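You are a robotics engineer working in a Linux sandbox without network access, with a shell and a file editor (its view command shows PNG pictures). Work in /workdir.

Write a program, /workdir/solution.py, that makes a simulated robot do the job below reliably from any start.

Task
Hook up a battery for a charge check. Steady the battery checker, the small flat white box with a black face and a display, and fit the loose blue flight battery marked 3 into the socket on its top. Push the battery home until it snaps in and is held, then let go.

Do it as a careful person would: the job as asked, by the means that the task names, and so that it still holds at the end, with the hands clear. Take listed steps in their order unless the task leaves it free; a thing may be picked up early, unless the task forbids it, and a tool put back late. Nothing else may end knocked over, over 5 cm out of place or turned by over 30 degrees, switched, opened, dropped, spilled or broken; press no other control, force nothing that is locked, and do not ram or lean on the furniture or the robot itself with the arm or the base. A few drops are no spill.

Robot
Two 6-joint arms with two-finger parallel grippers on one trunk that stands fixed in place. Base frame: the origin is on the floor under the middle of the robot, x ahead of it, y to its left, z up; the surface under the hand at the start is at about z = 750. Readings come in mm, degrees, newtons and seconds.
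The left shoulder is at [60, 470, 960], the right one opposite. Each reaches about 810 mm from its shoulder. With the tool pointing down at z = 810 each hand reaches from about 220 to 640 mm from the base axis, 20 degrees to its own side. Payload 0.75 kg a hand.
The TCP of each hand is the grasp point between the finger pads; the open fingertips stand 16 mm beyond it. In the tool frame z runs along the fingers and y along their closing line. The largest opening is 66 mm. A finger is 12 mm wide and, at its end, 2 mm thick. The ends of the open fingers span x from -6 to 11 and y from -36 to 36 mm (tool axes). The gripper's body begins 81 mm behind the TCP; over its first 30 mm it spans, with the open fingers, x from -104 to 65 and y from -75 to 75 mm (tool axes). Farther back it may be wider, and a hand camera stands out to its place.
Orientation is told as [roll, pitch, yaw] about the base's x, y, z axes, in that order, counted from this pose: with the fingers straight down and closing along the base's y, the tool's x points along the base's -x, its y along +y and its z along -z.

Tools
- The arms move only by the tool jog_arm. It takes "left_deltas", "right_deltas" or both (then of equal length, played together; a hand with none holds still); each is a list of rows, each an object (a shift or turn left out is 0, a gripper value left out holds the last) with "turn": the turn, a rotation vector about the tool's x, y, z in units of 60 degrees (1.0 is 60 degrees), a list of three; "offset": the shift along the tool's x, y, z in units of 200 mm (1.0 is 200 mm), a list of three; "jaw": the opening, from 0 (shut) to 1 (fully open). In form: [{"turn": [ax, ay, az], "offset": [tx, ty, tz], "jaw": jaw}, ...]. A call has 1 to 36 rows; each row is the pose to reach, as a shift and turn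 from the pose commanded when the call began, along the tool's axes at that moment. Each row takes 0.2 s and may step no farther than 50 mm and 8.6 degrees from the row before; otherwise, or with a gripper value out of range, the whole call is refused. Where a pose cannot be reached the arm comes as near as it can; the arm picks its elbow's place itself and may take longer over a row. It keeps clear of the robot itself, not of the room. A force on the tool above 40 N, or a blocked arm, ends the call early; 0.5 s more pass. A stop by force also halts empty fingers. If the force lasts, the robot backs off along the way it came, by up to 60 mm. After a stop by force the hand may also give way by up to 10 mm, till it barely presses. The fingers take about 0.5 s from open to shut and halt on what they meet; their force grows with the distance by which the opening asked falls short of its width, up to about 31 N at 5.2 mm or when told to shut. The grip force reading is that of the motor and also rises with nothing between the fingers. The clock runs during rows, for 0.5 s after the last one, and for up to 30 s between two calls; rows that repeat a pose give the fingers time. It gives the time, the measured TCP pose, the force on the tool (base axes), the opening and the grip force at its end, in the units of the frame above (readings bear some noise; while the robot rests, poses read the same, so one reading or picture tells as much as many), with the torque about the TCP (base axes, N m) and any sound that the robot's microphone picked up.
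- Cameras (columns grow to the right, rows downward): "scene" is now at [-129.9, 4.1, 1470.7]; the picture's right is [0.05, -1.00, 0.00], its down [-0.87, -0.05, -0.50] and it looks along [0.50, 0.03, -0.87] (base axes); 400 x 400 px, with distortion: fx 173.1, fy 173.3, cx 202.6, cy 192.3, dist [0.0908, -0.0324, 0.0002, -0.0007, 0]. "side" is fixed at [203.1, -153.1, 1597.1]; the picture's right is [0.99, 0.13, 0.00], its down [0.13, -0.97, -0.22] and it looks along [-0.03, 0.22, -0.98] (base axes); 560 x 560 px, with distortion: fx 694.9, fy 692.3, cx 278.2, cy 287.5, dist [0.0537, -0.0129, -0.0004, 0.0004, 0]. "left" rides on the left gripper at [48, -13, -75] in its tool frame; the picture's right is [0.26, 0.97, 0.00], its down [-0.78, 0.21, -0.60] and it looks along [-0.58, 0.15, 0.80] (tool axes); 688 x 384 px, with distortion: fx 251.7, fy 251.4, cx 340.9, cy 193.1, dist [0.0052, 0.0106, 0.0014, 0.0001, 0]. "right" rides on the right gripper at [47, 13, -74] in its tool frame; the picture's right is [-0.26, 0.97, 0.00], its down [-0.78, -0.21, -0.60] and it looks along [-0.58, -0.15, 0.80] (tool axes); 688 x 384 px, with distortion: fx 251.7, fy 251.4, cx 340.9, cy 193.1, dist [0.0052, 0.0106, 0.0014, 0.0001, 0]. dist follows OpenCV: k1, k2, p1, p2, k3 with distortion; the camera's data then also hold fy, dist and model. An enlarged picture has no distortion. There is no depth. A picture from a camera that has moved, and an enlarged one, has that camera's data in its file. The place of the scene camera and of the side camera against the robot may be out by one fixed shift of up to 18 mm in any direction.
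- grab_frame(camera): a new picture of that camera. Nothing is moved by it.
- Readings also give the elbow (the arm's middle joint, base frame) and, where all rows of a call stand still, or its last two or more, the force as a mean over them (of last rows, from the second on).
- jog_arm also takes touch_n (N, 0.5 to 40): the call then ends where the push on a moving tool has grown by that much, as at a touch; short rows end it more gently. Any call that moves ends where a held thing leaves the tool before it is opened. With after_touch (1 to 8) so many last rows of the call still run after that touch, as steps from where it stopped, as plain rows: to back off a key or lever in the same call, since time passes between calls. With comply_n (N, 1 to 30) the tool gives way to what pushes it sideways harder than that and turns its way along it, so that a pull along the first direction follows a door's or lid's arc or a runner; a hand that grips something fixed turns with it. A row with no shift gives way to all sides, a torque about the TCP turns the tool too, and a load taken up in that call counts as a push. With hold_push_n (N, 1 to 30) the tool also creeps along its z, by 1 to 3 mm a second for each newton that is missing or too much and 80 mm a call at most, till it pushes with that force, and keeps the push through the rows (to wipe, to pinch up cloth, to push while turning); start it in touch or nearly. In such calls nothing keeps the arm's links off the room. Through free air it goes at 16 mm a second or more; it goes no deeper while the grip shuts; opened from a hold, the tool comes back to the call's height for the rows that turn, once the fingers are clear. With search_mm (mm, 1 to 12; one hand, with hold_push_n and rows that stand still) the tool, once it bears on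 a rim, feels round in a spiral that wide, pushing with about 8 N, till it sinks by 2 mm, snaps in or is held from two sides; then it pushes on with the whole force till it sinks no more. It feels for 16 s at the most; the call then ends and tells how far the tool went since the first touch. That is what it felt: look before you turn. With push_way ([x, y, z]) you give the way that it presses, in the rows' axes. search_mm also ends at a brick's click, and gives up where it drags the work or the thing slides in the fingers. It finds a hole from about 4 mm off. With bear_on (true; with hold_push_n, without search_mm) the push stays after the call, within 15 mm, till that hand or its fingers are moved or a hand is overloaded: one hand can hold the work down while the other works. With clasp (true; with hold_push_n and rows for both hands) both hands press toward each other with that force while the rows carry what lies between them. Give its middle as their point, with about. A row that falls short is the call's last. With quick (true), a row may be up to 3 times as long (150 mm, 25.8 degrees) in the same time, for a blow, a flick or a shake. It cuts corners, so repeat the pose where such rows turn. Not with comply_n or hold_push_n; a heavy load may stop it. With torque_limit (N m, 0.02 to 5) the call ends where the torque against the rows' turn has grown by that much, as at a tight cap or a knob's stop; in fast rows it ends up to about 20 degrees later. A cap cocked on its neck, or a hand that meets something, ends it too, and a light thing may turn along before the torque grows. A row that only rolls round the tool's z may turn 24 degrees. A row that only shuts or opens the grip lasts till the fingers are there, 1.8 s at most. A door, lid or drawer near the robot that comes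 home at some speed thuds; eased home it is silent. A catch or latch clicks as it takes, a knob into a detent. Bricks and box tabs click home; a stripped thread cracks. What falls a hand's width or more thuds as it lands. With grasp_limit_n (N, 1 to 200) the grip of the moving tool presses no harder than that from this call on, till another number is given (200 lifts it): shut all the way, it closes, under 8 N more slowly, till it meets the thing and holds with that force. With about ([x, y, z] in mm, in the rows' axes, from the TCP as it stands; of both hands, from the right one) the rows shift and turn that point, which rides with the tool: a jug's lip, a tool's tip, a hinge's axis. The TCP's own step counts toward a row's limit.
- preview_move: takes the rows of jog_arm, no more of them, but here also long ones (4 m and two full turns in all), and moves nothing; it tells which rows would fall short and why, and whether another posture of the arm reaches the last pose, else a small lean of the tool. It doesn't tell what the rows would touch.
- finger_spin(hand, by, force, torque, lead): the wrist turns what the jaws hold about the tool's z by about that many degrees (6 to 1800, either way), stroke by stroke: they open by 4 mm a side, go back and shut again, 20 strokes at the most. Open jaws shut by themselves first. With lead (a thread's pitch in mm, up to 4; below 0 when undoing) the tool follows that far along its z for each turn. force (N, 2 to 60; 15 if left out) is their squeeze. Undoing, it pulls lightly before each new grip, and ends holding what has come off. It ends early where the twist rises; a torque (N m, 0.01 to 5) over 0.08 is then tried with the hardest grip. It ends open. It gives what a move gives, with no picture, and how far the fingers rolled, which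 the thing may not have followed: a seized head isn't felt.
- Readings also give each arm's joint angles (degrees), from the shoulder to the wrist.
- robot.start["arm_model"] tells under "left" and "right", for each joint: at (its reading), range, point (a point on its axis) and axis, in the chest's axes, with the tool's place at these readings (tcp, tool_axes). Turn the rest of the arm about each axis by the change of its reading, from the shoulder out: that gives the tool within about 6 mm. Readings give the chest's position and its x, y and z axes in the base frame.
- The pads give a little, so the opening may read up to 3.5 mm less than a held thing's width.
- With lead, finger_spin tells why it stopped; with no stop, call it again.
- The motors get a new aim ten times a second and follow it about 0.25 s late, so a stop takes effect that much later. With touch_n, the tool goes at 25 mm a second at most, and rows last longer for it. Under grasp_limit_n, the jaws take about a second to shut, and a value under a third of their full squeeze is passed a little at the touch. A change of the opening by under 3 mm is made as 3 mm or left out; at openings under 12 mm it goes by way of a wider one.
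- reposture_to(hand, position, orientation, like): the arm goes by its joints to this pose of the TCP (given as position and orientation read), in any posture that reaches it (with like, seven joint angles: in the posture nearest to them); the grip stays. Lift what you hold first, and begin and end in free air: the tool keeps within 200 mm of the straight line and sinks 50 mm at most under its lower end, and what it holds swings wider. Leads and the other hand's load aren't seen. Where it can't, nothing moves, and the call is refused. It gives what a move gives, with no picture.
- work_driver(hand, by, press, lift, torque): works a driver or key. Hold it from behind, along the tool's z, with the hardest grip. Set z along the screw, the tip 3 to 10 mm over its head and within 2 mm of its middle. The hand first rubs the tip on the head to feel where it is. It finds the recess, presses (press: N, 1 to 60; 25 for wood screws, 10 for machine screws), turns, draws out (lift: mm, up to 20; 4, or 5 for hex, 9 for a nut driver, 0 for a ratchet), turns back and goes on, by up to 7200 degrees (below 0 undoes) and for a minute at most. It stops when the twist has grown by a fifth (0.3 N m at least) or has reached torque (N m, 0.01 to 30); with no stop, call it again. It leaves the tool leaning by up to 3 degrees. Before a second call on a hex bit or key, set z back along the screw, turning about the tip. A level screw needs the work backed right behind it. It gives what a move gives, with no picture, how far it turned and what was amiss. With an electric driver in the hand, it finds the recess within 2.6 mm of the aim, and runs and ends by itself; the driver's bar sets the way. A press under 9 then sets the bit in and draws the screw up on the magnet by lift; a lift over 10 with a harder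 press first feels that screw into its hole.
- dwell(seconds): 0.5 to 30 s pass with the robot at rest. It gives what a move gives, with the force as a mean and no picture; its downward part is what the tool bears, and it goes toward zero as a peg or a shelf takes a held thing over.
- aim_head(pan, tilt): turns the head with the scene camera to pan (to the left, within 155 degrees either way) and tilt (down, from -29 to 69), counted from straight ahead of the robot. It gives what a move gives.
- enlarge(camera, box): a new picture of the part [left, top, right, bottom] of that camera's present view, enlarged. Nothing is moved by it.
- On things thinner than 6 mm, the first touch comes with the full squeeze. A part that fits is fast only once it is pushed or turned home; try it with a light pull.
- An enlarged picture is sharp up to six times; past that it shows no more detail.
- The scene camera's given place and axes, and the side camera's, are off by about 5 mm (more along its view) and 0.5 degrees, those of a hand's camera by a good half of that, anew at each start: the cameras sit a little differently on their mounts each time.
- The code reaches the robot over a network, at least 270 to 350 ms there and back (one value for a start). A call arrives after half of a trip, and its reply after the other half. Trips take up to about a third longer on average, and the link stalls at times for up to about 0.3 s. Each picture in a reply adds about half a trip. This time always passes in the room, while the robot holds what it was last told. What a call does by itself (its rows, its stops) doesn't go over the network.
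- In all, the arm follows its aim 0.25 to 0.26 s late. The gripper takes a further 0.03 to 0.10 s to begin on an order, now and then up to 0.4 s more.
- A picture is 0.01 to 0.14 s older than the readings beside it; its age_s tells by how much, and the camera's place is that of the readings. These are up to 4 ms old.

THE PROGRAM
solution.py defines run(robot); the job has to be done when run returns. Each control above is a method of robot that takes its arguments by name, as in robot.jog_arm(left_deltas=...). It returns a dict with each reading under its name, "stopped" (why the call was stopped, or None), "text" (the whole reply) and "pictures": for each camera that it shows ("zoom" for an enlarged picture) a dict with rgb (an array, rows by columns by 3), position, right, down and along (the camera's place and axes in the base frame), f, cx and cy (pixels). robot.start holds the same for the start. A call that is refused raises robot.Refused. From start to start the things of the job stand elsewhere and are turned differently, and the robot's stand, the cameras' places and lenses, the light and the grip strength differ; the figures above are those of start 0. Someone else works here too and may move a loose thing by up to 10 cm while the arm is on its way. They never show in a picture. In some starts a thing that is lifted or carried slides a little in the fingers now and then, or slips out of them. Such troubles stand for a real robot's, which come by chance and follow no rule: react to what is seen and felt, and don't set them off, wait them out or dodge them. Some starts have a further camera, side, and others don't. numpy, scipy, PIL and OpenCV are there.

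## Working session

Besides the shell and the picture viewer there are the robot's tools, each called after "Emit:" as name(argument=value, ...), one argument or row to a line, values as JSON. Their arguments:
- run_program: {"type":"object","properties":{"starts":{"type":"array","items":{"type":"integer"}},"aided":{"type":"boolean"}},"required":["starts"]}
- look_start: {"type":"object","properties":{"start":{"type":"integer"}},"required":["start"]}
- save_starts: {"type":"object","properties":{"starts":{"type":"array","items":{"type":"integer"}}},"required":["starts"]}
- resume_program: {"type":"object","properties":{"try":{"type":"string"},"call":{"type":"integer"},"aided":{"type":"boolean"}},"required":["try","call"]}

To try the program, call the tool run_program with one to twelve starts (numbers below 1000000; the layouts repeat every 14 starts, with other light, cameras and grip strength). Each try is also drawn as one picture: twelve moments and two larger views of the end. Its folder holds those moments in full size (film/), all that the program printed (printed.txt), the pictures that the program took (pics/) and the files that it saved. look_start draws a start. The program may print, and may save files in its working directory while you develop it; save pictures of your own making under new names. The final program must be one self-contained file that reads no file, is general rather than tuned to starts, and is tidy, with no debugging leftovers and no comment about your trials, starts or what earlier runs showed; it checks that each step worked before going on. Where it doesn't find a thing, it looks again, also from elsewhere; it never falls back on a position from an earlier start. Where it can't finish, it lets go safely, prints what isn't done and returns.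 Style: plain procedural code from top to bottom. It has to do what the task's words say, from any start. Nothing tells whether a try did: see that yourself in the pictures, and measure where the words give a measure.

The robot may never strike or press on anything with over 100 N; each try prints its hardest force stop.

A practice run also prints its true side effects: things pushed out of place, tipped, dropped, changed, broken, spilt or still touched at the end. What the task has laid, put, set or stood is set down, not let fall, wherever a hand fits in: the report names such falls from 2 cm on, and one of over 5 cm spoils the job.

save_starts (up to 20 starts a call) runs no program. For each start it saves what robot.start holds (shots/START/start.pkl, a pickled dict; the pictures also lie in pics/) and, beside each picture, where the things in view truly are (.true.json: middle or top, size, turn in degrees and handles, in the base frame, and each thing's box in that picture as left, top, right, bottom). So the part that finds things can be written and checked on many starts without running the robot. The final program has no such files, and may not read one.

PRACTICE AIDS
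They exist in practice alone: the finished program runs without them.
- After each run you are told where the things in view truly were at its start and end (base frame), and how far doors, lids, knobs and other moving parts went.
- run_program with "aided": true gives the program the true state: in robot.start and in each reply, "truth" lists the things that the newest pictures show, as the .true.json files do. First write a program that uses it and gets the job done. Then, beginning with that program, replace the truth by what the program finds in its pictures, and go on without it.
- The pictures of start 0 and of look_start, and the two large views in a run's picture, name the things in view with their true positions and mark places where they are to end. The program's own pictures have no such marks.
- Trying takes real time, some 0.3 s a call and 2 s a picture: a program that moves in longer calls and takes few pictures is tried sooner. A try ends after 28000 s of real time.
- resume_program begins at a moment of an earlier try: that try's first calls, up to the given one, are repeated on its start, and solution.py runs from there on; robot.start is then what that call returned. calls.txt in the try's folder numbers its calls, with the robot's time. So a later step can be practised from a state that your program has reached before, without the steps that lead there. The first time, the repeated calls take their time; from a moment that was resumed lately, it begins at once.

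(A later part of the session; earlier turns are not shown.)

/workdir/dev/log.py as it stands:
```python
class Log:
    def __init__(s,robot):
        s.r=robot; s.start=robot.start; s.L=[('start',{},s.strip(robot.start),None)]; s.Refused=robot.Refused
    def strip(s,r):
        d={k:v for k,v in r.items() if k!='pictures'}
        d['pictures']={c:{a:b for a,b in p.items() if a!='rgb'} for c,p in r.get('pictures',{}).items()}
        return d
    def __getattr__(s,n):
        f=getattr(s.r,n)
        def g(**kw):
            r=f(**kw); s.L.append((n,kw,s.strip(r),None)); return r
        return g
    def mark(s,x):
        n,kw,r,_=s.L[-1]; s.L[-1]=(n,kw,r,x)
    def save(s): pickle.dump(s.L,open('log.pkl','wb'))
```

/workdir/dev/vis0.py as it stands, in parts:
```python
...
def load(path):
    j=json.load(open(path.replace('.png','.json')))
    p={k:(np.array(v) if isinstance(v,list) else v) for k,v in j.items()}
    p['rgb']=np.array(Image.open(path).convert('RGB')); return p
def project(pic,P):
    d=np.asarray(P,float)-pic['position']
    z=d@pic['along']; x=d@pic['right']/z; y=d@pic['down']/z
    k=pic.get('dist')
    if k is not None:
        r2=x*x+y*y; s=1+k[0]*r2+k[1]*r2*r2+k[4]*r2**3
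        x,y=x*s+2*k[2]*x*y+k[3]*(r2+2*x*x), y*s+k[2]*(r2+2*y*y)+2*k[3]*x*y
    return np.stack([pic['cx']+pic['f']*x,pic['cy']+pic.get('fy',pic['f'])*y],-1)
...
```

```bash
cd /workdir; cat > dev/v1.py <<'EOF'
import cv2
import numpy as np
from scipy.spatial.transform import Rotation

TABLE_Z = 750.0
FACE_Z = 20.0
SOCKET_X = 28.3

CHECKER = {
    "top": FACE_Z, "radius": 62.0, "grid": 0.6,
    "prints": [((-43.9, -31.3), (43.9, 31.3), FACE_Z, 4.0, -1, 0),
               ((-40.6, -1.2), (6.0, 19.0), FACE_Z, 0.8, 1, 0)],
    "blocks": [((13.8, 8.0, FACE_Z - 1), (16.8, 22.0, FACE_Z + 4), 0.8, 0),
               ((39.8, 8.0, FACE_Z - 1), (42.8, 22.0, FACE_Z + 4), 0.8, 0),
               ((13.1, 23.0, FACE_Z - 1), (43.5, 28.0, FACE_Z + 9), 0.8, 0)],
}
BATTERY = {
    "top": 9.0, "radius": 27.0, "grid": 1.2,
    "prints": [((-2.6, -20.0), (8.0, 20.0), 9.0, 0.8, 1, 0)],
    "blocks": [((-10.0, -22.5, 0.0), (10.0, 22.5, 9.0), 1.5, 1)],
}

def frame(rotation=None, position=(0, 0, 0)):
    pose = np.eye(4)
    pose[:3, 3] = position
    if rotation is not None:
        pose[:3, :3] = rotation
    return pose

def turned(x=0.0, y=0.0, z=0.0):
    return Rotation.from_euler("xyz", [x, y, z], degrees=True).as_matrix()

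def inverse(pose):
    return np.linalg.inv(pose)

def carried(pose, points):
    return np.asarray(points, float) @ pose[:3, :3].T + pose[:3, 3]

def rotvec(rotation):
    return Rotation.from_matrix(rotation).as_rotvec(degrees=True)

def heading(pose):
    return np.degrees(np.arctan2(pose[1, 0], pose[0, 0]))

def camera_pose(pic):
    axes = Rotation.from_matrix(np.column_stack([pic["right"], pic["down"], pic["along"]]))
    return frame(axes.as_matrix(), pic["position"])

def project(pic, points):
    local = carried(inverse(camera_pose(pic)), points)
    depth = np.maximum(local[..., 2], 1.0)
    x, y = local[..., 0] / depth, local[..., 1] / depth
    if pic.get("dist") is not None:
        k1, k2, p1, p2, _ = pic["dist"]
        r2 = np.minimum(x * x + y * y, 3.0)
        gain = 1 + k1 * r2 + k2 * r2 * r2
        x, y = (x * gain + 2 * p1 * x * y + p2 * (r2 + 2 * x * x),
                y * gain + 2 * p2 * x * y + p1 * (r2 + 2 * y * y))
    return np.stack([pic["cx"] + pic["f"] * x, pic["cy"] + pic.get("fy", pic["f"]) * y], -1)

def layers(pic):
    rgb = pic["rgb"].astype(np.float32)
    blue = rgb[..., 2] - rgb[..., 0] - 0.15 * rgb[..., 2]
    return [rgb[..., 0], 1.5 * np.maximum(blue, 0)]

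def sample(image, uv):
    uv = uv.astype(np.float32)
    return cv2.remap(image, uv[..., 0], uv[..., 1], cv2.INTER_LINEAR, borderMode=cv2.BORDER_REPLICATE)

def behind(eye, points, low, high):
    way = points - eye
    way = np.where(np.abs(way) < 1e-9, 1e-9, way)
    a, b = (np.asarray(low) - eye) / way, (np.asarray(high) - eye) / way
    enter, leave = np.minimum(a, b).max(1), np.maximum(a, b).min(1)
    return (enter < leave) & (enter < 0.995)

def outline(model, eye, spacing=1.0):
    """Edge points of a model seen from eye: place, direction, bright side, layer."""
    lines = []
    for low, high, z, corner, bright, layer in model["prints"]:
        for along, across in ((0, 1), (1, 0)):
            for side, level in ((1, low[across]), (-1, high[across])):
                start = np.array([0.0, 0.0, z])
                start[along], start[across] = low[along] + corner, level
                lines.append((start, along, high[along] - low[along] - 2 * corner,
                              np.eye(3)[across] * side * bright, layer, None))
    for index, (low, high, radius, layer) in enumerate(model["blocks"]):
        core = np.array([np.add(low, radius), np.subtract(high, radius)])
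        for along in range(3):
            b, c = (along + 1) % 3, (along + 2) % 3
            for i, j in ((0, 0), (0, 1), (1, 0), (1, 1)):
                start, out = core[0].copy(), np.zeros(3)
                start[b], start[c] = core[i, b], core[j, c]
                out[b], out[c] = 2 * i - 1, 2 * j - 1
                facing = out * (eye - start)
                if (facing[b] > 0) != (facing[c] > 0):
                    normal = np.cross(np.eye(3)[along], eye - start)
                    normal *= np.sign(normal @ out) / np.linalg.norm(normal)
                    lines.append((start + radius * normal, along, core[1, along] - core[0, along], -normal, layer, index))
    edges = []
    for start, along, length, bright, layer, owner in lines:
        steps = np.linspace(0, length, max(2, int(length / spacing) + 1))
        points = start + np.outer(steps, np.eye(3)[along])
        for index, (low, high, _, _) in enumerate(model["blocks"]):
            if index != owner:
                points = points[~behind(eye, points, low, high)]
        edges += [[*point, *np.eye(3)[along], *bright, layer] for point in points]
    edges = np.array(edges)
    return edges[:, :3], edges[:, 3:6], edges[:, 6:9], edges[:, 9].astype(int)

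def guesses(pic, model, centre, span, headings, count):
    """Best flat placements of a model within span of centre, by matching edge directions from above."""
    grid, radius = model["grid"], model["radius"]
    ticks = np.arange(-span - radius, span + radius, 1 / grid)
    xs, ys = np.meshgrid(centre[0] + ticks, centre[1] + ticks)
    uv = project(pic, np.stack([xs, ys, np.full_like(xs, centre[2] + model["top"])], -1))
    inside = ((uv > 0) & (uv < np.array(pic["rgb"].shape[1::-1]) - 1)).all(-1)
    pixels = np.linalg.norm(np.diff(uv[len(uv) // 2], axis=0), axis=1)[len(uv) // 2]
    fields = []
    for image in layers(pic):
        flat = cv2.GaussianBlur(sample(cv2.GaussianBlur(image, (0, 0), 0.4 * pixels + 0.1), uv), (0, 0), 1.1)
        gy, gx = np.gradient(flat)
        fields += [g * inside / (np.hypot(gx, gy) + 6.0) for g in (gx, gy)]
    fields = np.dstack(fields).astype(np.float32)
    points, _, bright, layer = outline(model, np.array([0.0, 0.0, 900.0]))
    size, found = int(2 * radius * grid) + 1, []
    for yaw in headings:
        rotation = turned(z=yaw)
        u, v = np.round(((points @ rotation.T)[:, :2] + radius) * grid).astype(int).T
        stencil = np.zeros((size, size, 4), np.float32)
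        for axis in (0, 1):
            np.add.at(stencil, (v, u, 2 * layer + axis), (bright @ rotation.T)[:, axis] / len(points))
        score = cv2.matchTemplate(fields, stencil, cv2.TM_CCORR)
        for _ in range(2):
            _, best, _, (u, v) = cv2.minMaxLoc(score)
            found.append((best, yaw, xs[v, u] + radius, ys[v, u] + radius))
            cv2.circle(score, (u, v), int(0.5 * radius * grid), 0, -1)
    poses = []
    for _, yaw, x, y in sorted(found, reverse=True):
        pose = frame(turned(z=yaw), (x, y, centre[2]))
        if all(np.linalg.norm(pose[:3, 3] - other[:3, 3]) > 10 or pose[:3, 0] @ other[:3, 0] < 0.9 for other in poses):
            poses.append(pose)
    return poses[:count]

def edge_offsets(pic, images, model, pose, reach, cover):
    """Model edge points, their normals in the picture and how far the nearest real edges lie along them."""
    eye = carried(inverse(pose), pic["position"])
    points, along, bright, layer = outline(model, eye)
    world = carried(pose, points)
    uv = project(pic, world)
    tangent = project(pic, carried(pose, points + 0.1 * along)) - uv
    tangent /= np.linalg.norm(tangent, axis=1, keepdims=True) + 1e-9
    normal = tangent[:, ::-1] * [1, -1]
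    normal *= np.sign(((project(pic, carried(pose, points + 0.1 * bright)) - uv) * normal).sum(1))[:, None]
    seen = ((uv > 3) & (uv < np.array(images[0].shape[::-1]) - 4)).all(1)
    for place, low, high in cover:
        seen &= ~behind(carried(inverse(place), pic["position"]), carried(inverse(place), world), low, high)
    points, uv, tangent, normal, layer = points[seen], uv[seen], tangent[seen], normal[seen], layer[seen]
    if len(points) < 30:
        return None
    scale = pic["f"] / np.linalg.norm(points - eye, axis=1).mean()
    steps = np.arange(-1, 1.001, 1 / 24) * max(reach * scale, 2.5)
    half = 1.0
    slope = np.zeros((len(uv), len(steps)), np.float32)
    for index, image in enumerate(images):
        for shift in (-1.5, 0, 1.5):
            line = (uv + shift * tangent)[:, None] + steps[:, None] * normal[:, None]
            rise = sample(image, line + half * normal[:, None]) - sample(image, line - half * normal[:, None])
            slope += rise * (layer == index)[:, None] / 3
    inner = slope[:, 1:-1]
    peaks = (inner >= slope[:, :-2]) & (inner > slope[:, 2:]) & (inner > 6)
    merit = peaks * np.sqrt(np.abs(inner)) * (1 - 0.5 * np.abs(steps[1:-1]) / steps[-1])
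    best, rows = merit.argmax(1) + 1, np.arange(len(uv))
    before, at, after = (slope[rows, best + k] for k in (-1, 0, 1))
    fine = np.clip((before - after) / np.minimum(2 * (before - 2 * at + after), -1e-6), -0.5, 0.5)
    offset = steps[best] + fine * (steps[1] - steps[0])
    return points, uv, normal, offset, peaks.any(1), scale

def refine(pic, model, guess, play, reaches=(5, 3.5, 2.5, 1.5, 1, 0.7, 0.7), cover=()):
    """Fits a model's edges to a picture; play is how far (mm, degrees) the guess may be out in each way."""
    images = [cv2.GaussianBlur(image, (0, 0), 0.8) for image in layers(pic)]
    shift = np.zeros(6)
    pose_of = lambda s: guess @ frame(Rotation.from_rotvec(s[3:], degrees=True).as_matrix(), s[:3])
    for reach in reaches:
        measured = edge_offsets(pic, images, model, pose_of(shift), reach, cover)
        if measured is None:
            return guess, 0.0
        points, uv, normal, offset, valid, scale = measured
        errors = lambda s: ((project(pic, carried(pose_of(s), points)) - uv) * normal).sum(1) - offset
        base = errors(shift)
        jacobian = np.column_stack([(errors(shift + 0.01 * unit) - base) / 0.01 for unit in np.eye(6)])
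        step, width = np.zeros(6), max(0.25 * reach * scale, 0.5)
        for _ in range(6):
            weight = valid / (1 + ((base + jacobian @ step) / width) ** 2) ** 2 / (4 * width) ** 2
            prior = 1 / np.square(play)
            step = -np.linalg.solve(jacobian.T @ (weight[:, None] * jacobian) + np.diag(prior),
                                    jacobian.T @ (weight * base) + prior * shift)
        shift += step
    return pose_of(shift), float(np.mean(valid & (np.abs(errors(shift)) < max(0.35 * scale, 0.8))))
EOF
cat > dev/show.py <<'EOF'
from v1 import *
from vis0 import load
from PIL import Image
def overlay(pic,items,text='',up=1):
    im=np.ascontiguousarray(cv2.resize(pic['rgb'],None,fx=up,fy=up,interpolation=cv2.INTER_CUBIC))
    for model,pose in items:
        pts=outline(model,carried(inverse(pose),pic['position']))[0]
        for u,v in project(pic,carried(pose,pts)):
            if abs(u)<5000 and abs(v)<5000: cv2.circle(im,(int(((u+.5)*up-.5)*16),int(((v+.5)*up-.5)*16)),16,(255,0,0) if model is CHECKER else (0,255,0),-1,cv2.LINE_AA,4)
    cv2.putText(im,text,(4,im.shape[0]-8),0,.5,(255,255,0),1,cv2.LINE_AA)
    return im
def sheet(ims,out,cols=2,w=760):
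    ims=[cv2.resize(i,(w,int(i.shape[0]*w/i.shape[1])),interpolation=cv2.INTER_AREA) for i in ims]
    rows=[ims[i:i+cols] for i in range(0,len(ims),cols)]
    M=np.zeros((sum(max(i.shape[0] for i in r) for r in rows),w*cols,3),np.uint8); y=0
    for r in rows:
        for j,i in enumerate(r): M[y:y+i.shape[0],j*w:j*w+w]=i
        y+=max(i.shape[0] for i in r)
    Image.fromarray(M).save(out)
EOF
cat > dev/t1.py <<'EOF'
import sys,time; sys.path.insert(0,'dev')
from show import *
np.set_printoptions(precision=2,suppress=True)
ims=[]
J=[('003_start5',n,CHECKER,(277,-29,750)) for n in ('003_right','006_right','010_zoom','014_zoom','013_right','021_zoom','033_zoom')]+[('002_start0',n,BATTERY,(300,100,750)) for n in ('005_zoom','009_zoom','012_zoom')]+[('003_start5','033_zoom',BATTERY,(300,50,750))]
for run,n,M,c in J:
    p=load(f'runs/{run}/pics/{n}.png'); t=time.time()
    G=guesses(p,M,np.array(c,float),40,range(0,360,5),3)
    play=[10,10,10,4,4,10] if p['position'][2]<1300 else [10,10,.5,.2,.2,10]
    F=[refine(p,M,g,play) for g in G]
    T,s=max(F,key=lambda f:f[1])
    print(n,[round(f[1],2) for f in F],T[:3,3],Rotation.from_matrix(T[:3,:3]).as_euler('xyz',degrees=True),round(time.time()-t,2))
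    ims.append(overlay(p,[(M,T)],n))
sheet(ims,'dev/a.png',3,660)
EOF
python3 dev/t1.py
```

```text
003_right [0.77, 0.12, 0.21] [279.45  -9.32 747.5 ] [  1.12   0.79 -74.94] 0.4
006_right [0.7, 0.08, 0.09] [276.71 -11.57 746.15] [  2.46   1.4  -74.73] 0.39
010_zoom [0.42, 0.11, 0.27] [279.12 -11.55 746.88] [  0.97   0.3  -75.06] 0.5
014_zoom [0.08, 0.36, 0.04] [278.62 -11.11 749.48] [ -0.07  -0.55 -78.55] 0.64
013_right [0.18, 0.18, 0.06] [291.95 -17.28 753.74] [-0.79 -1.61 15.82] 0.68
021_zoom [0.72, 0.2, 0.14] [275.29 -12.98 746.43] [  1.34   1.93 -73.77] 0.65
033_zoom [0.84, 0.24, 0.47] [279.76 -24.42 750.07] [  0.01  -0.01 -73.87] 0.68
005_zoom [0.88, 0.51, 0.56] [296.58  96.72 748.57] [  0.64   1.73 -89.05] 0.61
009_zoom [0.91, 0.5, 0.46] [299.89  98.32 749.58] [  0.86   1.21 -89.09] 0.64
012_zoom [0.79, 0.64, 0.41] [300.18  94.45 746.7 ] [ -0.42   1.94 -89.34] 0.58
033_zoom [0.83, 0.59, 0.55] [301.56  56.33 750.01] [  0.01   0.01 -90.78] 0.58
```

View /workdir/dev/a.png

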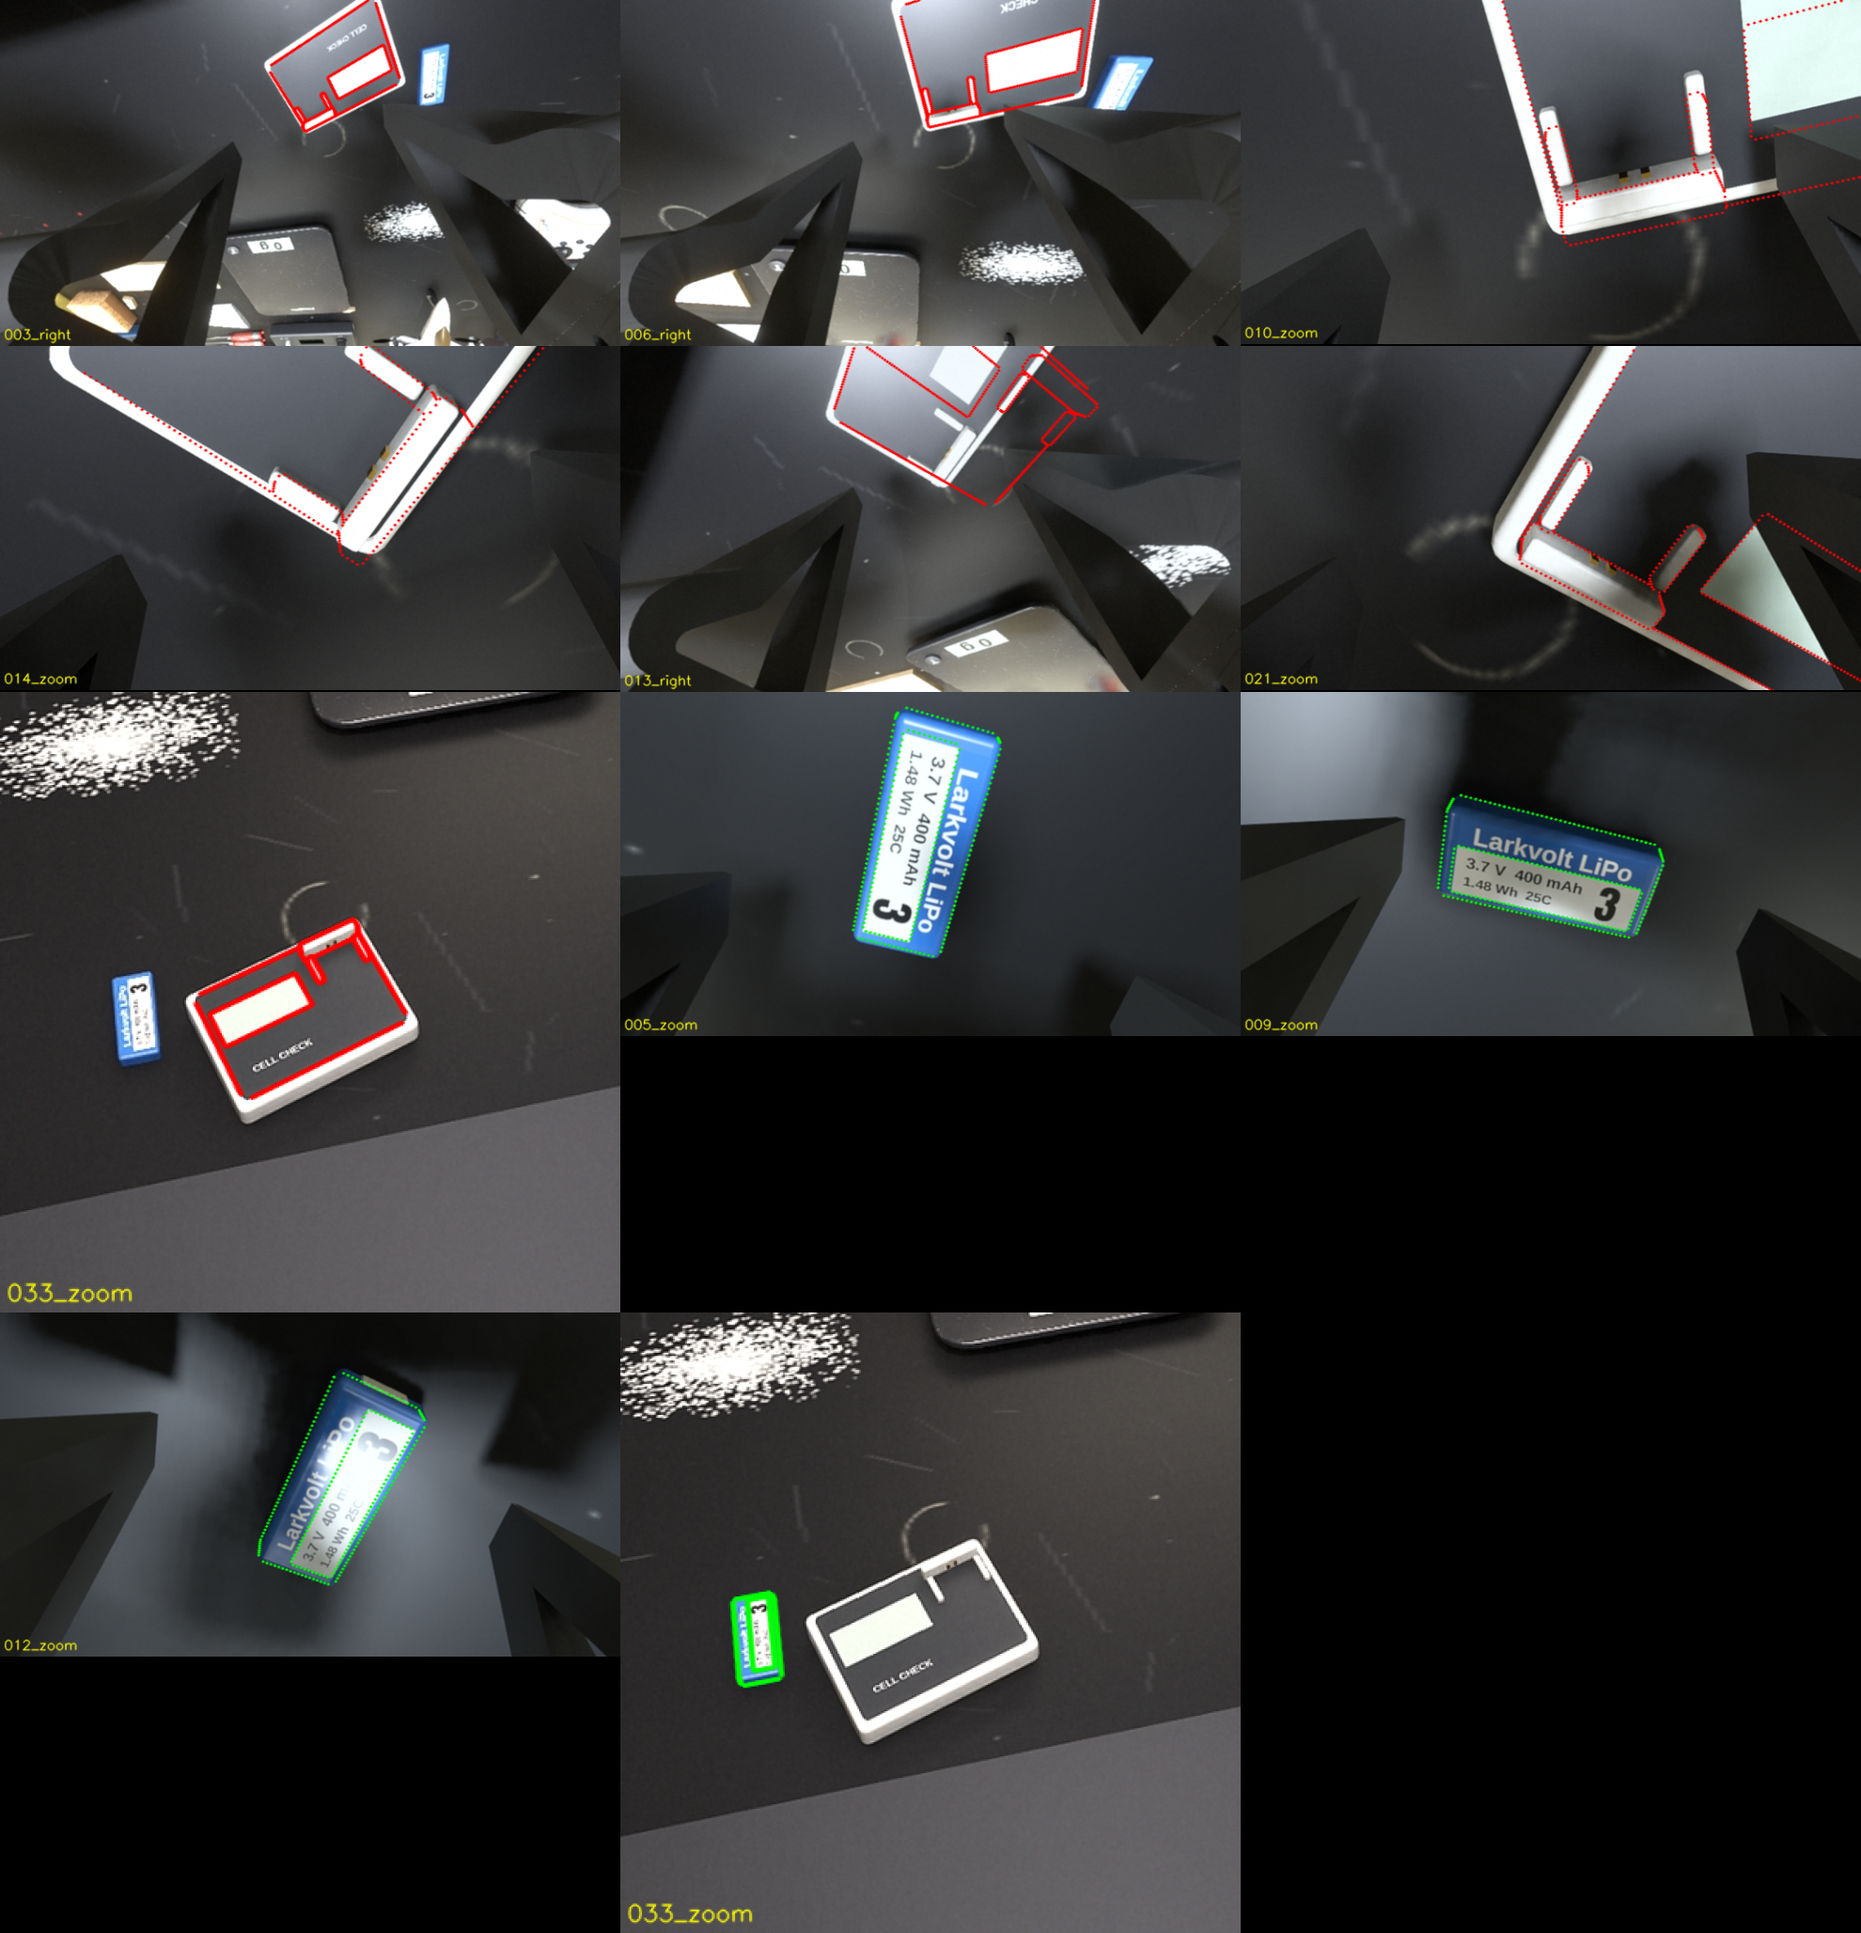

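```bash
cd /workdir; python3 - <<'EOF'
s=open('dev/v1.py').read()
old=s[s.index("    points, _, bright, layer = outline(model, np.array([0.0, 0.0, 900.0]))"):s.index("        score = cv2.matchTemplate")]
new='''    size, found = int(2 * radius * grid) + 1, []
    for yaw in headings:
        rotation = turned(z=yaw)
        eye = (pic["position"] - centre) @ rotation
        points, _, bright, layer = outline(model, eye)
        points = eye + (points - eye) * ((model["top"] - eye[2]) / (points[:, 2] - eye[2]))[:, None]
        u, v = np.round(((points @ rotation.T)[:, :2] + radius) * grid).astype(int).clip(0, size - 1).T
        stencil = np.zeros((size, size, 4), np.float32)
        for axis in (0, 1):
            np.add.at(stencil, (v, u, 2 * layer + axis), (bright @ rotation.T)[:, axis] / len(points))
'''
s=s.replace(old,new)
open('dev/v1.py','w').write(s)
EOF
cat > dev/m1.py <<'EOF'

HANDS = ("left", "right")
DOWN = np.diag([-1.0, 1.0, -1.0])
JOINTS = [0, 1, 3, 4, 5, 6]
SLACK = np.array([0.2, 0.8, 0.3, 0.15, 0.25, 0.25])

def tool_pose(reply, hand):
    return frame(turned(*reply[hand + "_orientation"]) @ DOWN, reply[hand + "_position"])

def arm_from(start, hand):
    model = start["arm_model"][hand]
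    chest = frame(np.array(start["chest axes"]).T, start["chest position"])
    axes = np.array(model["axis"])[JOINTS] @ chest[:3, :3].T
    tool = frame(Rotation.from_matrix(np.array(model["tool_axes"]).T).as_matrix(), model["tcp"])
    return {"rest": np.array(model["at"])[JOINTS], "range": np.array(model["range"])[JOINTS],
            "points": carried(chest, np.array(model["point"])[JOINTS]),
            "axes": axes / np.linalg.norm(axes, axis=1, keepdims=True), "tool": chest @ tool}

def forward(arm, angles):
    """Tool pose, joint places and joint axes of an arm at these joint angles."""
    turns = Rotation.from_rotvec(arm["axes"] * (angles - arm["rest"])[:, None], degrees=True).as_matrix()
    pose, points, axes = np.eye(4), [], []
    for point, axis, turn in zip(arm["points"], arm["axes"], turns):
        points.append(carried(pose, point))
        axes.append(pose[:3, :3] @ axis)
        pose = pose @ frame(turn, point - turn @ point)
    return pose @ arm["tool"], np.array(points), np.array(axes)

def joints_for(arm, goal, angles):
    for _ in range(25):
        pose, points, axes = forward(arm, angles)
        error = np.r_[goal[:3, 3] - pose[:3, 3], np.radians(rotvec(goal[:3, :3] @ pose[:3, :3].T)) * 200]
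        if np.abs(error).max() < 0.005:
            return angles
        jacobian = np.vstack([np.cross(axes, pose[:3, 3] - points).T, 200 * axes.T])
        step = np.degrees(np.linalg.solve(jacobian.T @ jacobian + np.eye(6), jacobian.T @ error))
        angles = angles + step / max(1.0, np.abs(step).max() / 25)
    return None

def set_up(robot):
    start = robot.start
    rig = {"robot": robot, "reply": start}
    for hand in HANDS:
        tool = tool_pose(start, hand)
        rig[hand] = {"arm": arm_from(start, hand), "aim": tool, "lead": np.array([-SLACK, SLACK]),
                     "lens": start["pictures"][hand], "mount": inverse(tool) @ camera_pose(start["pictures"][hand])}
    return rig

def where(rig, hand):
    return tool_pose(rig["reply"], hand)

def joints_now(rig, hand):
    return np.array(rig["reply"][hand + "_joint angles"], float)[JOINTS]

def between(a, b, part):
    turn = Rotation.from_rotvec(rotvec(a[:3, :3].T @ b[:3, :3]) * part, degrees=True).as_matrix()
    return frame(a[:3, :3] @ turn, a[:3, 3] + part * (b[:3, 3] - a[:3, 3]))

def gap(a, b):
    return np.linalg.norm(a[:3, 3] - b[:3, 3]), np.linalg.norm(rotvec(a[:3, :3].T @ b[:3, :3]))

def rows_for(origin, poses, jaw=None):
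    rows = []
    for pose in poses:
        local = inverse(origin) @ pose
        rows.append({"offset": (local[:3, 3] / 200).tolist(), "turn": (rotvec(local[:3, :3]) / 60).tolist()})
        if jaw is not None:
            rows[-1]["jaw"] = jaw
    return rows

def move(rig, hand, goals, jaw=None, pace=25.0, rest=1, **options):
    """Commands a hand through the goal poses in straight lines, pace mm a row."""
    side, path = rig[hand], []
    for a, b in zip([side["aim"]] + goals, goals):
        shift, turn = gap(a, b)
        count = int(max(shift / pace, turn / 7.0)) + 1
        path += [between(a, b, (k + 1) / count) for k in range(count)]
    path += [path[-1]] * rest
    while path:
        part, path = path[:20], path[20:]
        rig["reply"] = rig["robot"].jog_arm(**{hand + "_deltas": rows_for(side["aim"], part, jaw)}, **options)
        side["aim"] = part[-1]
    return rig["reply"]

def settle(rig, hand, goal, within=0.5, tries=6):
    """Brings the measured pose onto the goal by leading each joint through its friction."""
    side = rig[hand]
    arm = side["arm"]
    for _ in range(tries):
        shift, turn = gap(where(rig, hand), goal)
        if shift < within and turn < 1.5 * within:
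            break
        now = joints_for(arm, where(rig, hand), joints_now(rig, hand))
        aimed, wanted = joints_for(arm, side["aim"], now), joints_for(arm, goal, now)
        way = np.sign(wanted - now) * (np.abs(wanted - now) > 0.04)
        slot = ((way > 0).astype(int), np.arange(6))
        take_up = way * np.maximum(way * (side["lead"][slot] - (aimed - now)), 0)
        aimed = aimed + np.abs(way) * (wanted - now) + 0.8 * take_up
        move(rig, hand, [forward(arm, aimed)[0]], pace=6.0)
        reached = joints_for(arm, where(rig, hand), now)
        slid = way * (reached - now) > 0.1
        side["lead"][slot] += 0.6 * slid * (aimed - reached - side["lead"][slot])
        if DEBUG: print('   settle',np.round(where(rig,hand)[:3,3]-goal[:3,3],1),np.round(rotvec(where(rig,hand)[:3,:3]@goal[:3,:3].T),1),'want',np.round(wanted-now,2),'got',np.round(reached-now,2),'lead',np.round(aimed-reached,2))

def close_up(rig, camera, lens, points, margin):
    """An enlarged picture of a camera that frames these points."""
    height, width = lens["rgb"].shape[:2]
    uv = project(lens, points).clip([0, 0], [width, height])
    low, high = uv.min(0) - margin, uv.max(0) + margin
    size = np.array([width, height]) * np.clip(((high - low) / [width, height]).max(), 1 / 6, 1)
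    corner = ((low + high - size) / 2).clip(0, [width, height] - size)
    box = np.round(np.r_[corner, corner + size]).astype(int).tolist()
    return rig["robot"].enlarge(camera=camera, box=box)["pictures"]["zoom"]

def hand_lens(rig, hand):
    pose = where(rig, hand) @ rig[hand]["mount"]
    return dict(rig[hand]["lens"], position=pose[:3, 3], right=pose[:3, 0], down=pose[:3, 1], along=pose[:3, 2])

def corners(pose, low, high):
    return carried(pose, [(x, y, z) for x in (low[0], high[0]) for y in (low[1], high[1]) for z in (low[2], high[2])])
EOF
cat > dev/e1.py <<'EOF'
import pickle
DEBUG=True
def truth(r,name):
    for t in r.get('truth',[]):
        if name in t['name']: return frame(turned(z=t['yaw']),[*t['centre'][:2],750])
def run(robot):
    robot=Log(robot)
    rig=set_up(robot); C=truth(robot.start,'checker'); B=truth(robot.start,'number 3')
    move(rig,'left',[frame(DOWN,[300,350,950])])
    lens=robot.start['pictures']['scene']; eye=lens['position']
    v=np.array([280,-100,1020.])-eye; v/=np.linalg.norm(v)
    for R,mid in ((turned(z=0)@DOWN,0),(turned(z=90)@DOWN,0),(turned(z=0)@turned(y=-45)@DOWN,0),(turned(x=70)@DOWN,0),(turned(x=70)@turned(z=90)@DOWN,0)):
        T=frame(R,[300,-150,930]); move(rig,'right',[T]); 
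        close_up(rig,'scene',lens,corners(where(rig,'right'),(-110,-80,-220),(70,80,20)),2)
    move(rig,'right',[frame(DOWN,[300,-100,900])])
    for yaw,pitch,d in ((0,0,70),(50,-20,60),(100,0,60),(150,-15,60),(-50,10,60),(-100,-20,60)):
        T=frame(turned(z=yaw)@turned(y=pitch)@DOWN,C[:3,3]+[0,0,20+d])@frame(None,[12,0,0])
        if yaw==-50: move(rig,'right',[frame(turned(z=50)@DOWN,C[:3,3]+[0,0,100])])
        move(rig,'right',[T]); print(yaw,rig['reply']['text'].count('reach')); settle(rig,'right',T)
        p=close_up(rig,'right',hand_lens(rig,'right'),corners(C,(-48,-35,20),(48,35,29)),25)
    for d in ([1,0,0],[0,1,0],[-1,0,0],[0,0,-2],[0,-2,0],[0,0,1],[3,3,0]):
        T=frame(None,d)@T; print(d); settle(rig,'right',T,0.4,8)
    r=robot.reposture_to(hand='right',position=[300,-200,900],orientation=[0,0,0]); print(r['text'])
    rig['reply']=r; rig['right']['aim']=frame(DOWN,[300,-200,900])
    for z in (930,900,930):
        r=move(rig,'right',[frame(DOWN,[300,-200,z])]); print(r['right_position'],r['right_orientation'])
    robot.save()
EOF
cat dev/v1.py dev/m1.py dev/log.py dev/e1.py > solution.py
```

```text
(no output)
```

Emit:
run_program(
  starts=[6],
  aided=true,
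)

```text
start 6: the program ran to its end; ended at 169 s after 112 calls; force stops 0; side effects: none; picture: runs/005_start6/film.png
truly, at the start (base frame, mm): battery checker middle [285.0, -45.0, 764.0], turned -21.0 degrees; white remote elevator stick middle [515.0, 230.0, 803.0], turned to 0.0 degrees (shut 0.0, open 22.0); white remote left steering trim button middle [495.0, 243.0, 786.0], slid to -0.0 (shut 0.0, open 1.0); white remote flight mode switch middle [490.0, 275.0, 787.0], slid to 4.0 (shut 0.0, open 8.0); white remote aileron gimbal middle [515.0, 230.0, 786.0], turned to 0.0 degrees (shut -22.0, open 22.0); number 3 flight battery middle [300.0, 100.0, 754.0], turned -90.0 degrees; white remote power button middle [508.0, 276.0, 786.0], slid to -0.0 (shut 0.0, open 1.0); white remote throttle stick middle [502.0, 319.0, 802.0], turned to -0.0 degrees (shut 0.0, open 32.0); remote control middle [488.0, 274.0, 768.0], turned -85.0 degrees; white remote rudder gimbal middle [508.0, 319.0, 786.0], turned to 0.0 degrees (shut -22.0, open 22.0); bench scale tare button middle [474.0, -155.0, 769.0], slid to -0.0 (shut 0.0, open 2.0); bench scale middle [560.0, -100.0, 759.0], turned -90.0 degrees; starboard sport plane propeller middle [717.0, 178.0, 796.0], turned to -0.0 degrees (shut 0.0, open 360.0); balsa sheet middle [540.0, -330.0, 753.0], turned -96.0 degrees; port sport plane propeller middle [711.0, 50.0, 796.0], turned to -0.0 degrees (shut 0.0, open 360.0); balsa offcut middle [689.0, -44.0, 753.0], turned -98.0 degrees
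truly, at the end (base frame, mm): battery checker middle [343.0, -120.0, 764.0], turned -23.0 degrees; bench scale tare button middle [474.0, -155.0, 769.0], slid to -0.0 (shut 0.0, open 2.0); white remote throttle stick middle [502.0, 319.0, 802.0], turned to -0.0 degrees (shut 0.0, open 32.0); white remote flight mode switch middle [490.0, 275.0, 787.0], slid to 4.0 (shut 0.0, open 8.0); white remote rudder gimbal middle [508.0, 319.0, 786.0], turned to 0.0 degrees (shut -22.0, open 22.0); remote control middle [488.0, 274.0, 768.0], turned -85.0 degrees; white remote power button middle [508.0, 276.0, 786.0], slid to -0.0 (shut 0.0, open 1.0); white remote elevator stick middle [515.0, 230.0, 803.0], turned to 0.0 degrees (shut 0.0, open 22.0); white remote aileron gimbal middle [515.0, 230.0, 786.0], turned to 0.0 degrees (shut -22.0, open 22.0); number 3 flight battery middle [300.0, 100.0, 754.0], turned -90.0 degrees; balsa sheet middle [540.0, -330.0, 753.0], turned -96.0 degrees; bench scale middle [560.0, -100.0, 759.0], turned -90.0 degrees; plywood doubler middle [475.0, -530.0, 751.0], turned -79.0 degrees; instruction leaflet middle [558.0, 594.0, 750.0], its own corners [[458.0, 664.0, 750.0], [458.0, 524.0, 750.0], [658.0, 524.0, 750.0], [658.0, 664.0, 750.0]], 100% lying open; port propeller middle [613.0, 566.0, 795.0], turned to 0.0 degrees (shut 0.0, open 360.0); balsa offcut middle [615.0, -445.0, 753.0], turned -15.0 degrees
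truly, parts that move: white remote elevator stick turns from 0 (shut) to 22 (open) degrees: 0 at the start, 0 to 0 on the way, 0 at the end; white remote left steering trim button slides from 0 (shut) to 1 (open) mm: -0 at the start, -0 to -0 on the way, -0 at the end; white remote flight mode switch slides from 0 (shut) to 8 (open) mm: 4 at the start, 4 to 4 on the way, 4 at the end; white remote aileron gimbal turns from -22 (shut) to 22 (open) degrees: 0 at the start, 0 to 0 on the way, 0 at the end; white remote power button slides from 0 (shut) to 1 (open) mm: -0 at the start, -0 to -0 on the way, -0 at the end; white remote throttle stick turns from 0 (shut) to 32 (open) degrees: -0 at the start, -0 to -0 on the way, -0 at the end; white remote rudder gimbal turns from -22 (shut) to 22 (open) degrees: 0 at the start, 0 to 0 on the way, 0 at the end; bench scale tare button slides from 0 (shut) to 2 (open) mm: -0 at the start, -0 to -0 on the way, -0 at the end
 0.  -0.1] want [-0.03  0.12 -0.26 -0.09  0.33 -0.13] got [ 0.02  0.02 -0.33 -0.07  0.6  -0.01] lead [ 0.07  0.6  -0.27  0.2   0.22 -0.31]
   settle [0.  0.3 0.1] [ 0.1 -0.   0. ] want [-0.04  0.1   0.07 -0.02 -0.27 -0.12] got [-0.04  0.07  0.07  0.   -0.35 -0.12] lead [-0.06  0.63  0.07  0.2   0.13 -0.31]
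[3, 3, 0]
   settle [-0.4 -0.8 -0.5] [-0.1  0.2 -0.1] want [-0.15  1.05 -1.99 -0.08  1.03 -0.23] got [-0.21  1.   -1.77  0.07  1.   -0.26] lead [-0.03  0.68 -0.37  0.05  0.26 -0.27]
   settle [ 0.5 -0.6  0. ] [-0.3  0.1  0.2] want [ 0.06  0.05 -0.22 -0.15  0.03  0.04] got [ 0.    0.25 -0.54 -0.22  0.44 -0.22] lead [ 0.1   0.48 -0.05  0.12 -0.18 -0.05]
   settle [ 0.1  0.4 -0.3] [ 0.   0.2 -0.1] want [ 0.06 -0.2   0.32  0.07 -0.41  0.26] got [-0.   -0.02  0.03  0.24 -0.25  0.2 ] lead [ 0.17 -1.41  0.41  0.09 -0.34  0.16]
   settle [ 0.   0.4 -1.5] [ 0.1  0.2 -0.1] want [ 0.06 -0.18  0.29 -0.17 -0.16  0.06] got [ 0.   -0.01  0.23  0.03 -0.32  0.02] lead [ 0.23 -1.77  0.47 -0.1  -0.18  0.21]
   settle [ 0.3 -0.2 -0.5] [-0.1 -0.2  0.1] want [ 0.06 -0.17  0.06 -0.2   0.16  0.04] got [ 0.1  -0.1   0.04 -0.41  0.16  0.07] lead [ 0.19 -1.84  0.49  0.1   0.18  0.18]
   settle [-1.  -0.2 -0.1] [-0.2 -0.2  0.1] want [-0.04 -0.07  0.02  0.21  0.01 -0.03] got [ 0.13 -0.09  0.11  0.02  0.08  0.12] lead [ 0.06 -1.83  0.38  0.35  0.09  0.05]
   settle [-0.9  1.7  2.5] [ 0.2 -0.   0.1] want [-0.17  0.01 -0.09  0.19 -0.08 -0.15] got [-0.02 -0.07 -0.48  0.25  0.2  -0.15] lead [-0.18 -1.76  0.35  0.29 -0.4  -0.2 ]
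   settle [1.4 1.4 0.7] [ 0.4 -0.4  0.2] want [-0.15  0.08  0.39 -0.07 -0.28 -0.01] got [-0.15 -0.02  0.33 -0.26 -0.69 -0.12] lead [-0.17  0.18  0.4   0.35  0.01 -0.07]
time: 164.4
left_position: [299.4, 349.7, 950.7]
left_orientation: [-0.5, -0.4, 0.2]
left_force: [-0.8, 0.1, -0.4]
left_moment: [-0.01, 0.0, 0.01]
left_width: 65.9
left_grip_force: 0.0
left_joint angles: [26.5, -13.3, 0.0, 125.9, 0.3, 66.8, 26.5]
left_elbow: [49.7, 475.1, 1266.2]
right_position: [298.0, -201.0, 888.8]
right_orientation: [-1.7, 1.3, -0.1]
right_force: [8.9, 11.6, -2.3]
right_moment: [-0.33, 0.16, 0.03]
right_width: 65.9
right_grip_force: 0.0
right_joint angles: [48.6, 10.0, 0.0, 111.5, -0.1, 60.6, 48.7]
right_elbow: [133.0, -387.0, 1245.1]
chest position: [-0.1, 0.1, 959.9]
chest axes: [[1.0, 0.0, 0.0], [0.0, 1.0, 0.0], [0.0, 0.0, 1.0]]
head pan, tilt: [1.3, 50.1]
[296.4, -203.5, 914.6] [-1.9, 1.5, 0.1]
[299.3, -200.3, 899.4] [-0.3, 0.1, 0.1]
[296.9, -203.3, 914.9] [-1.9, 1.5, 0.0]
```

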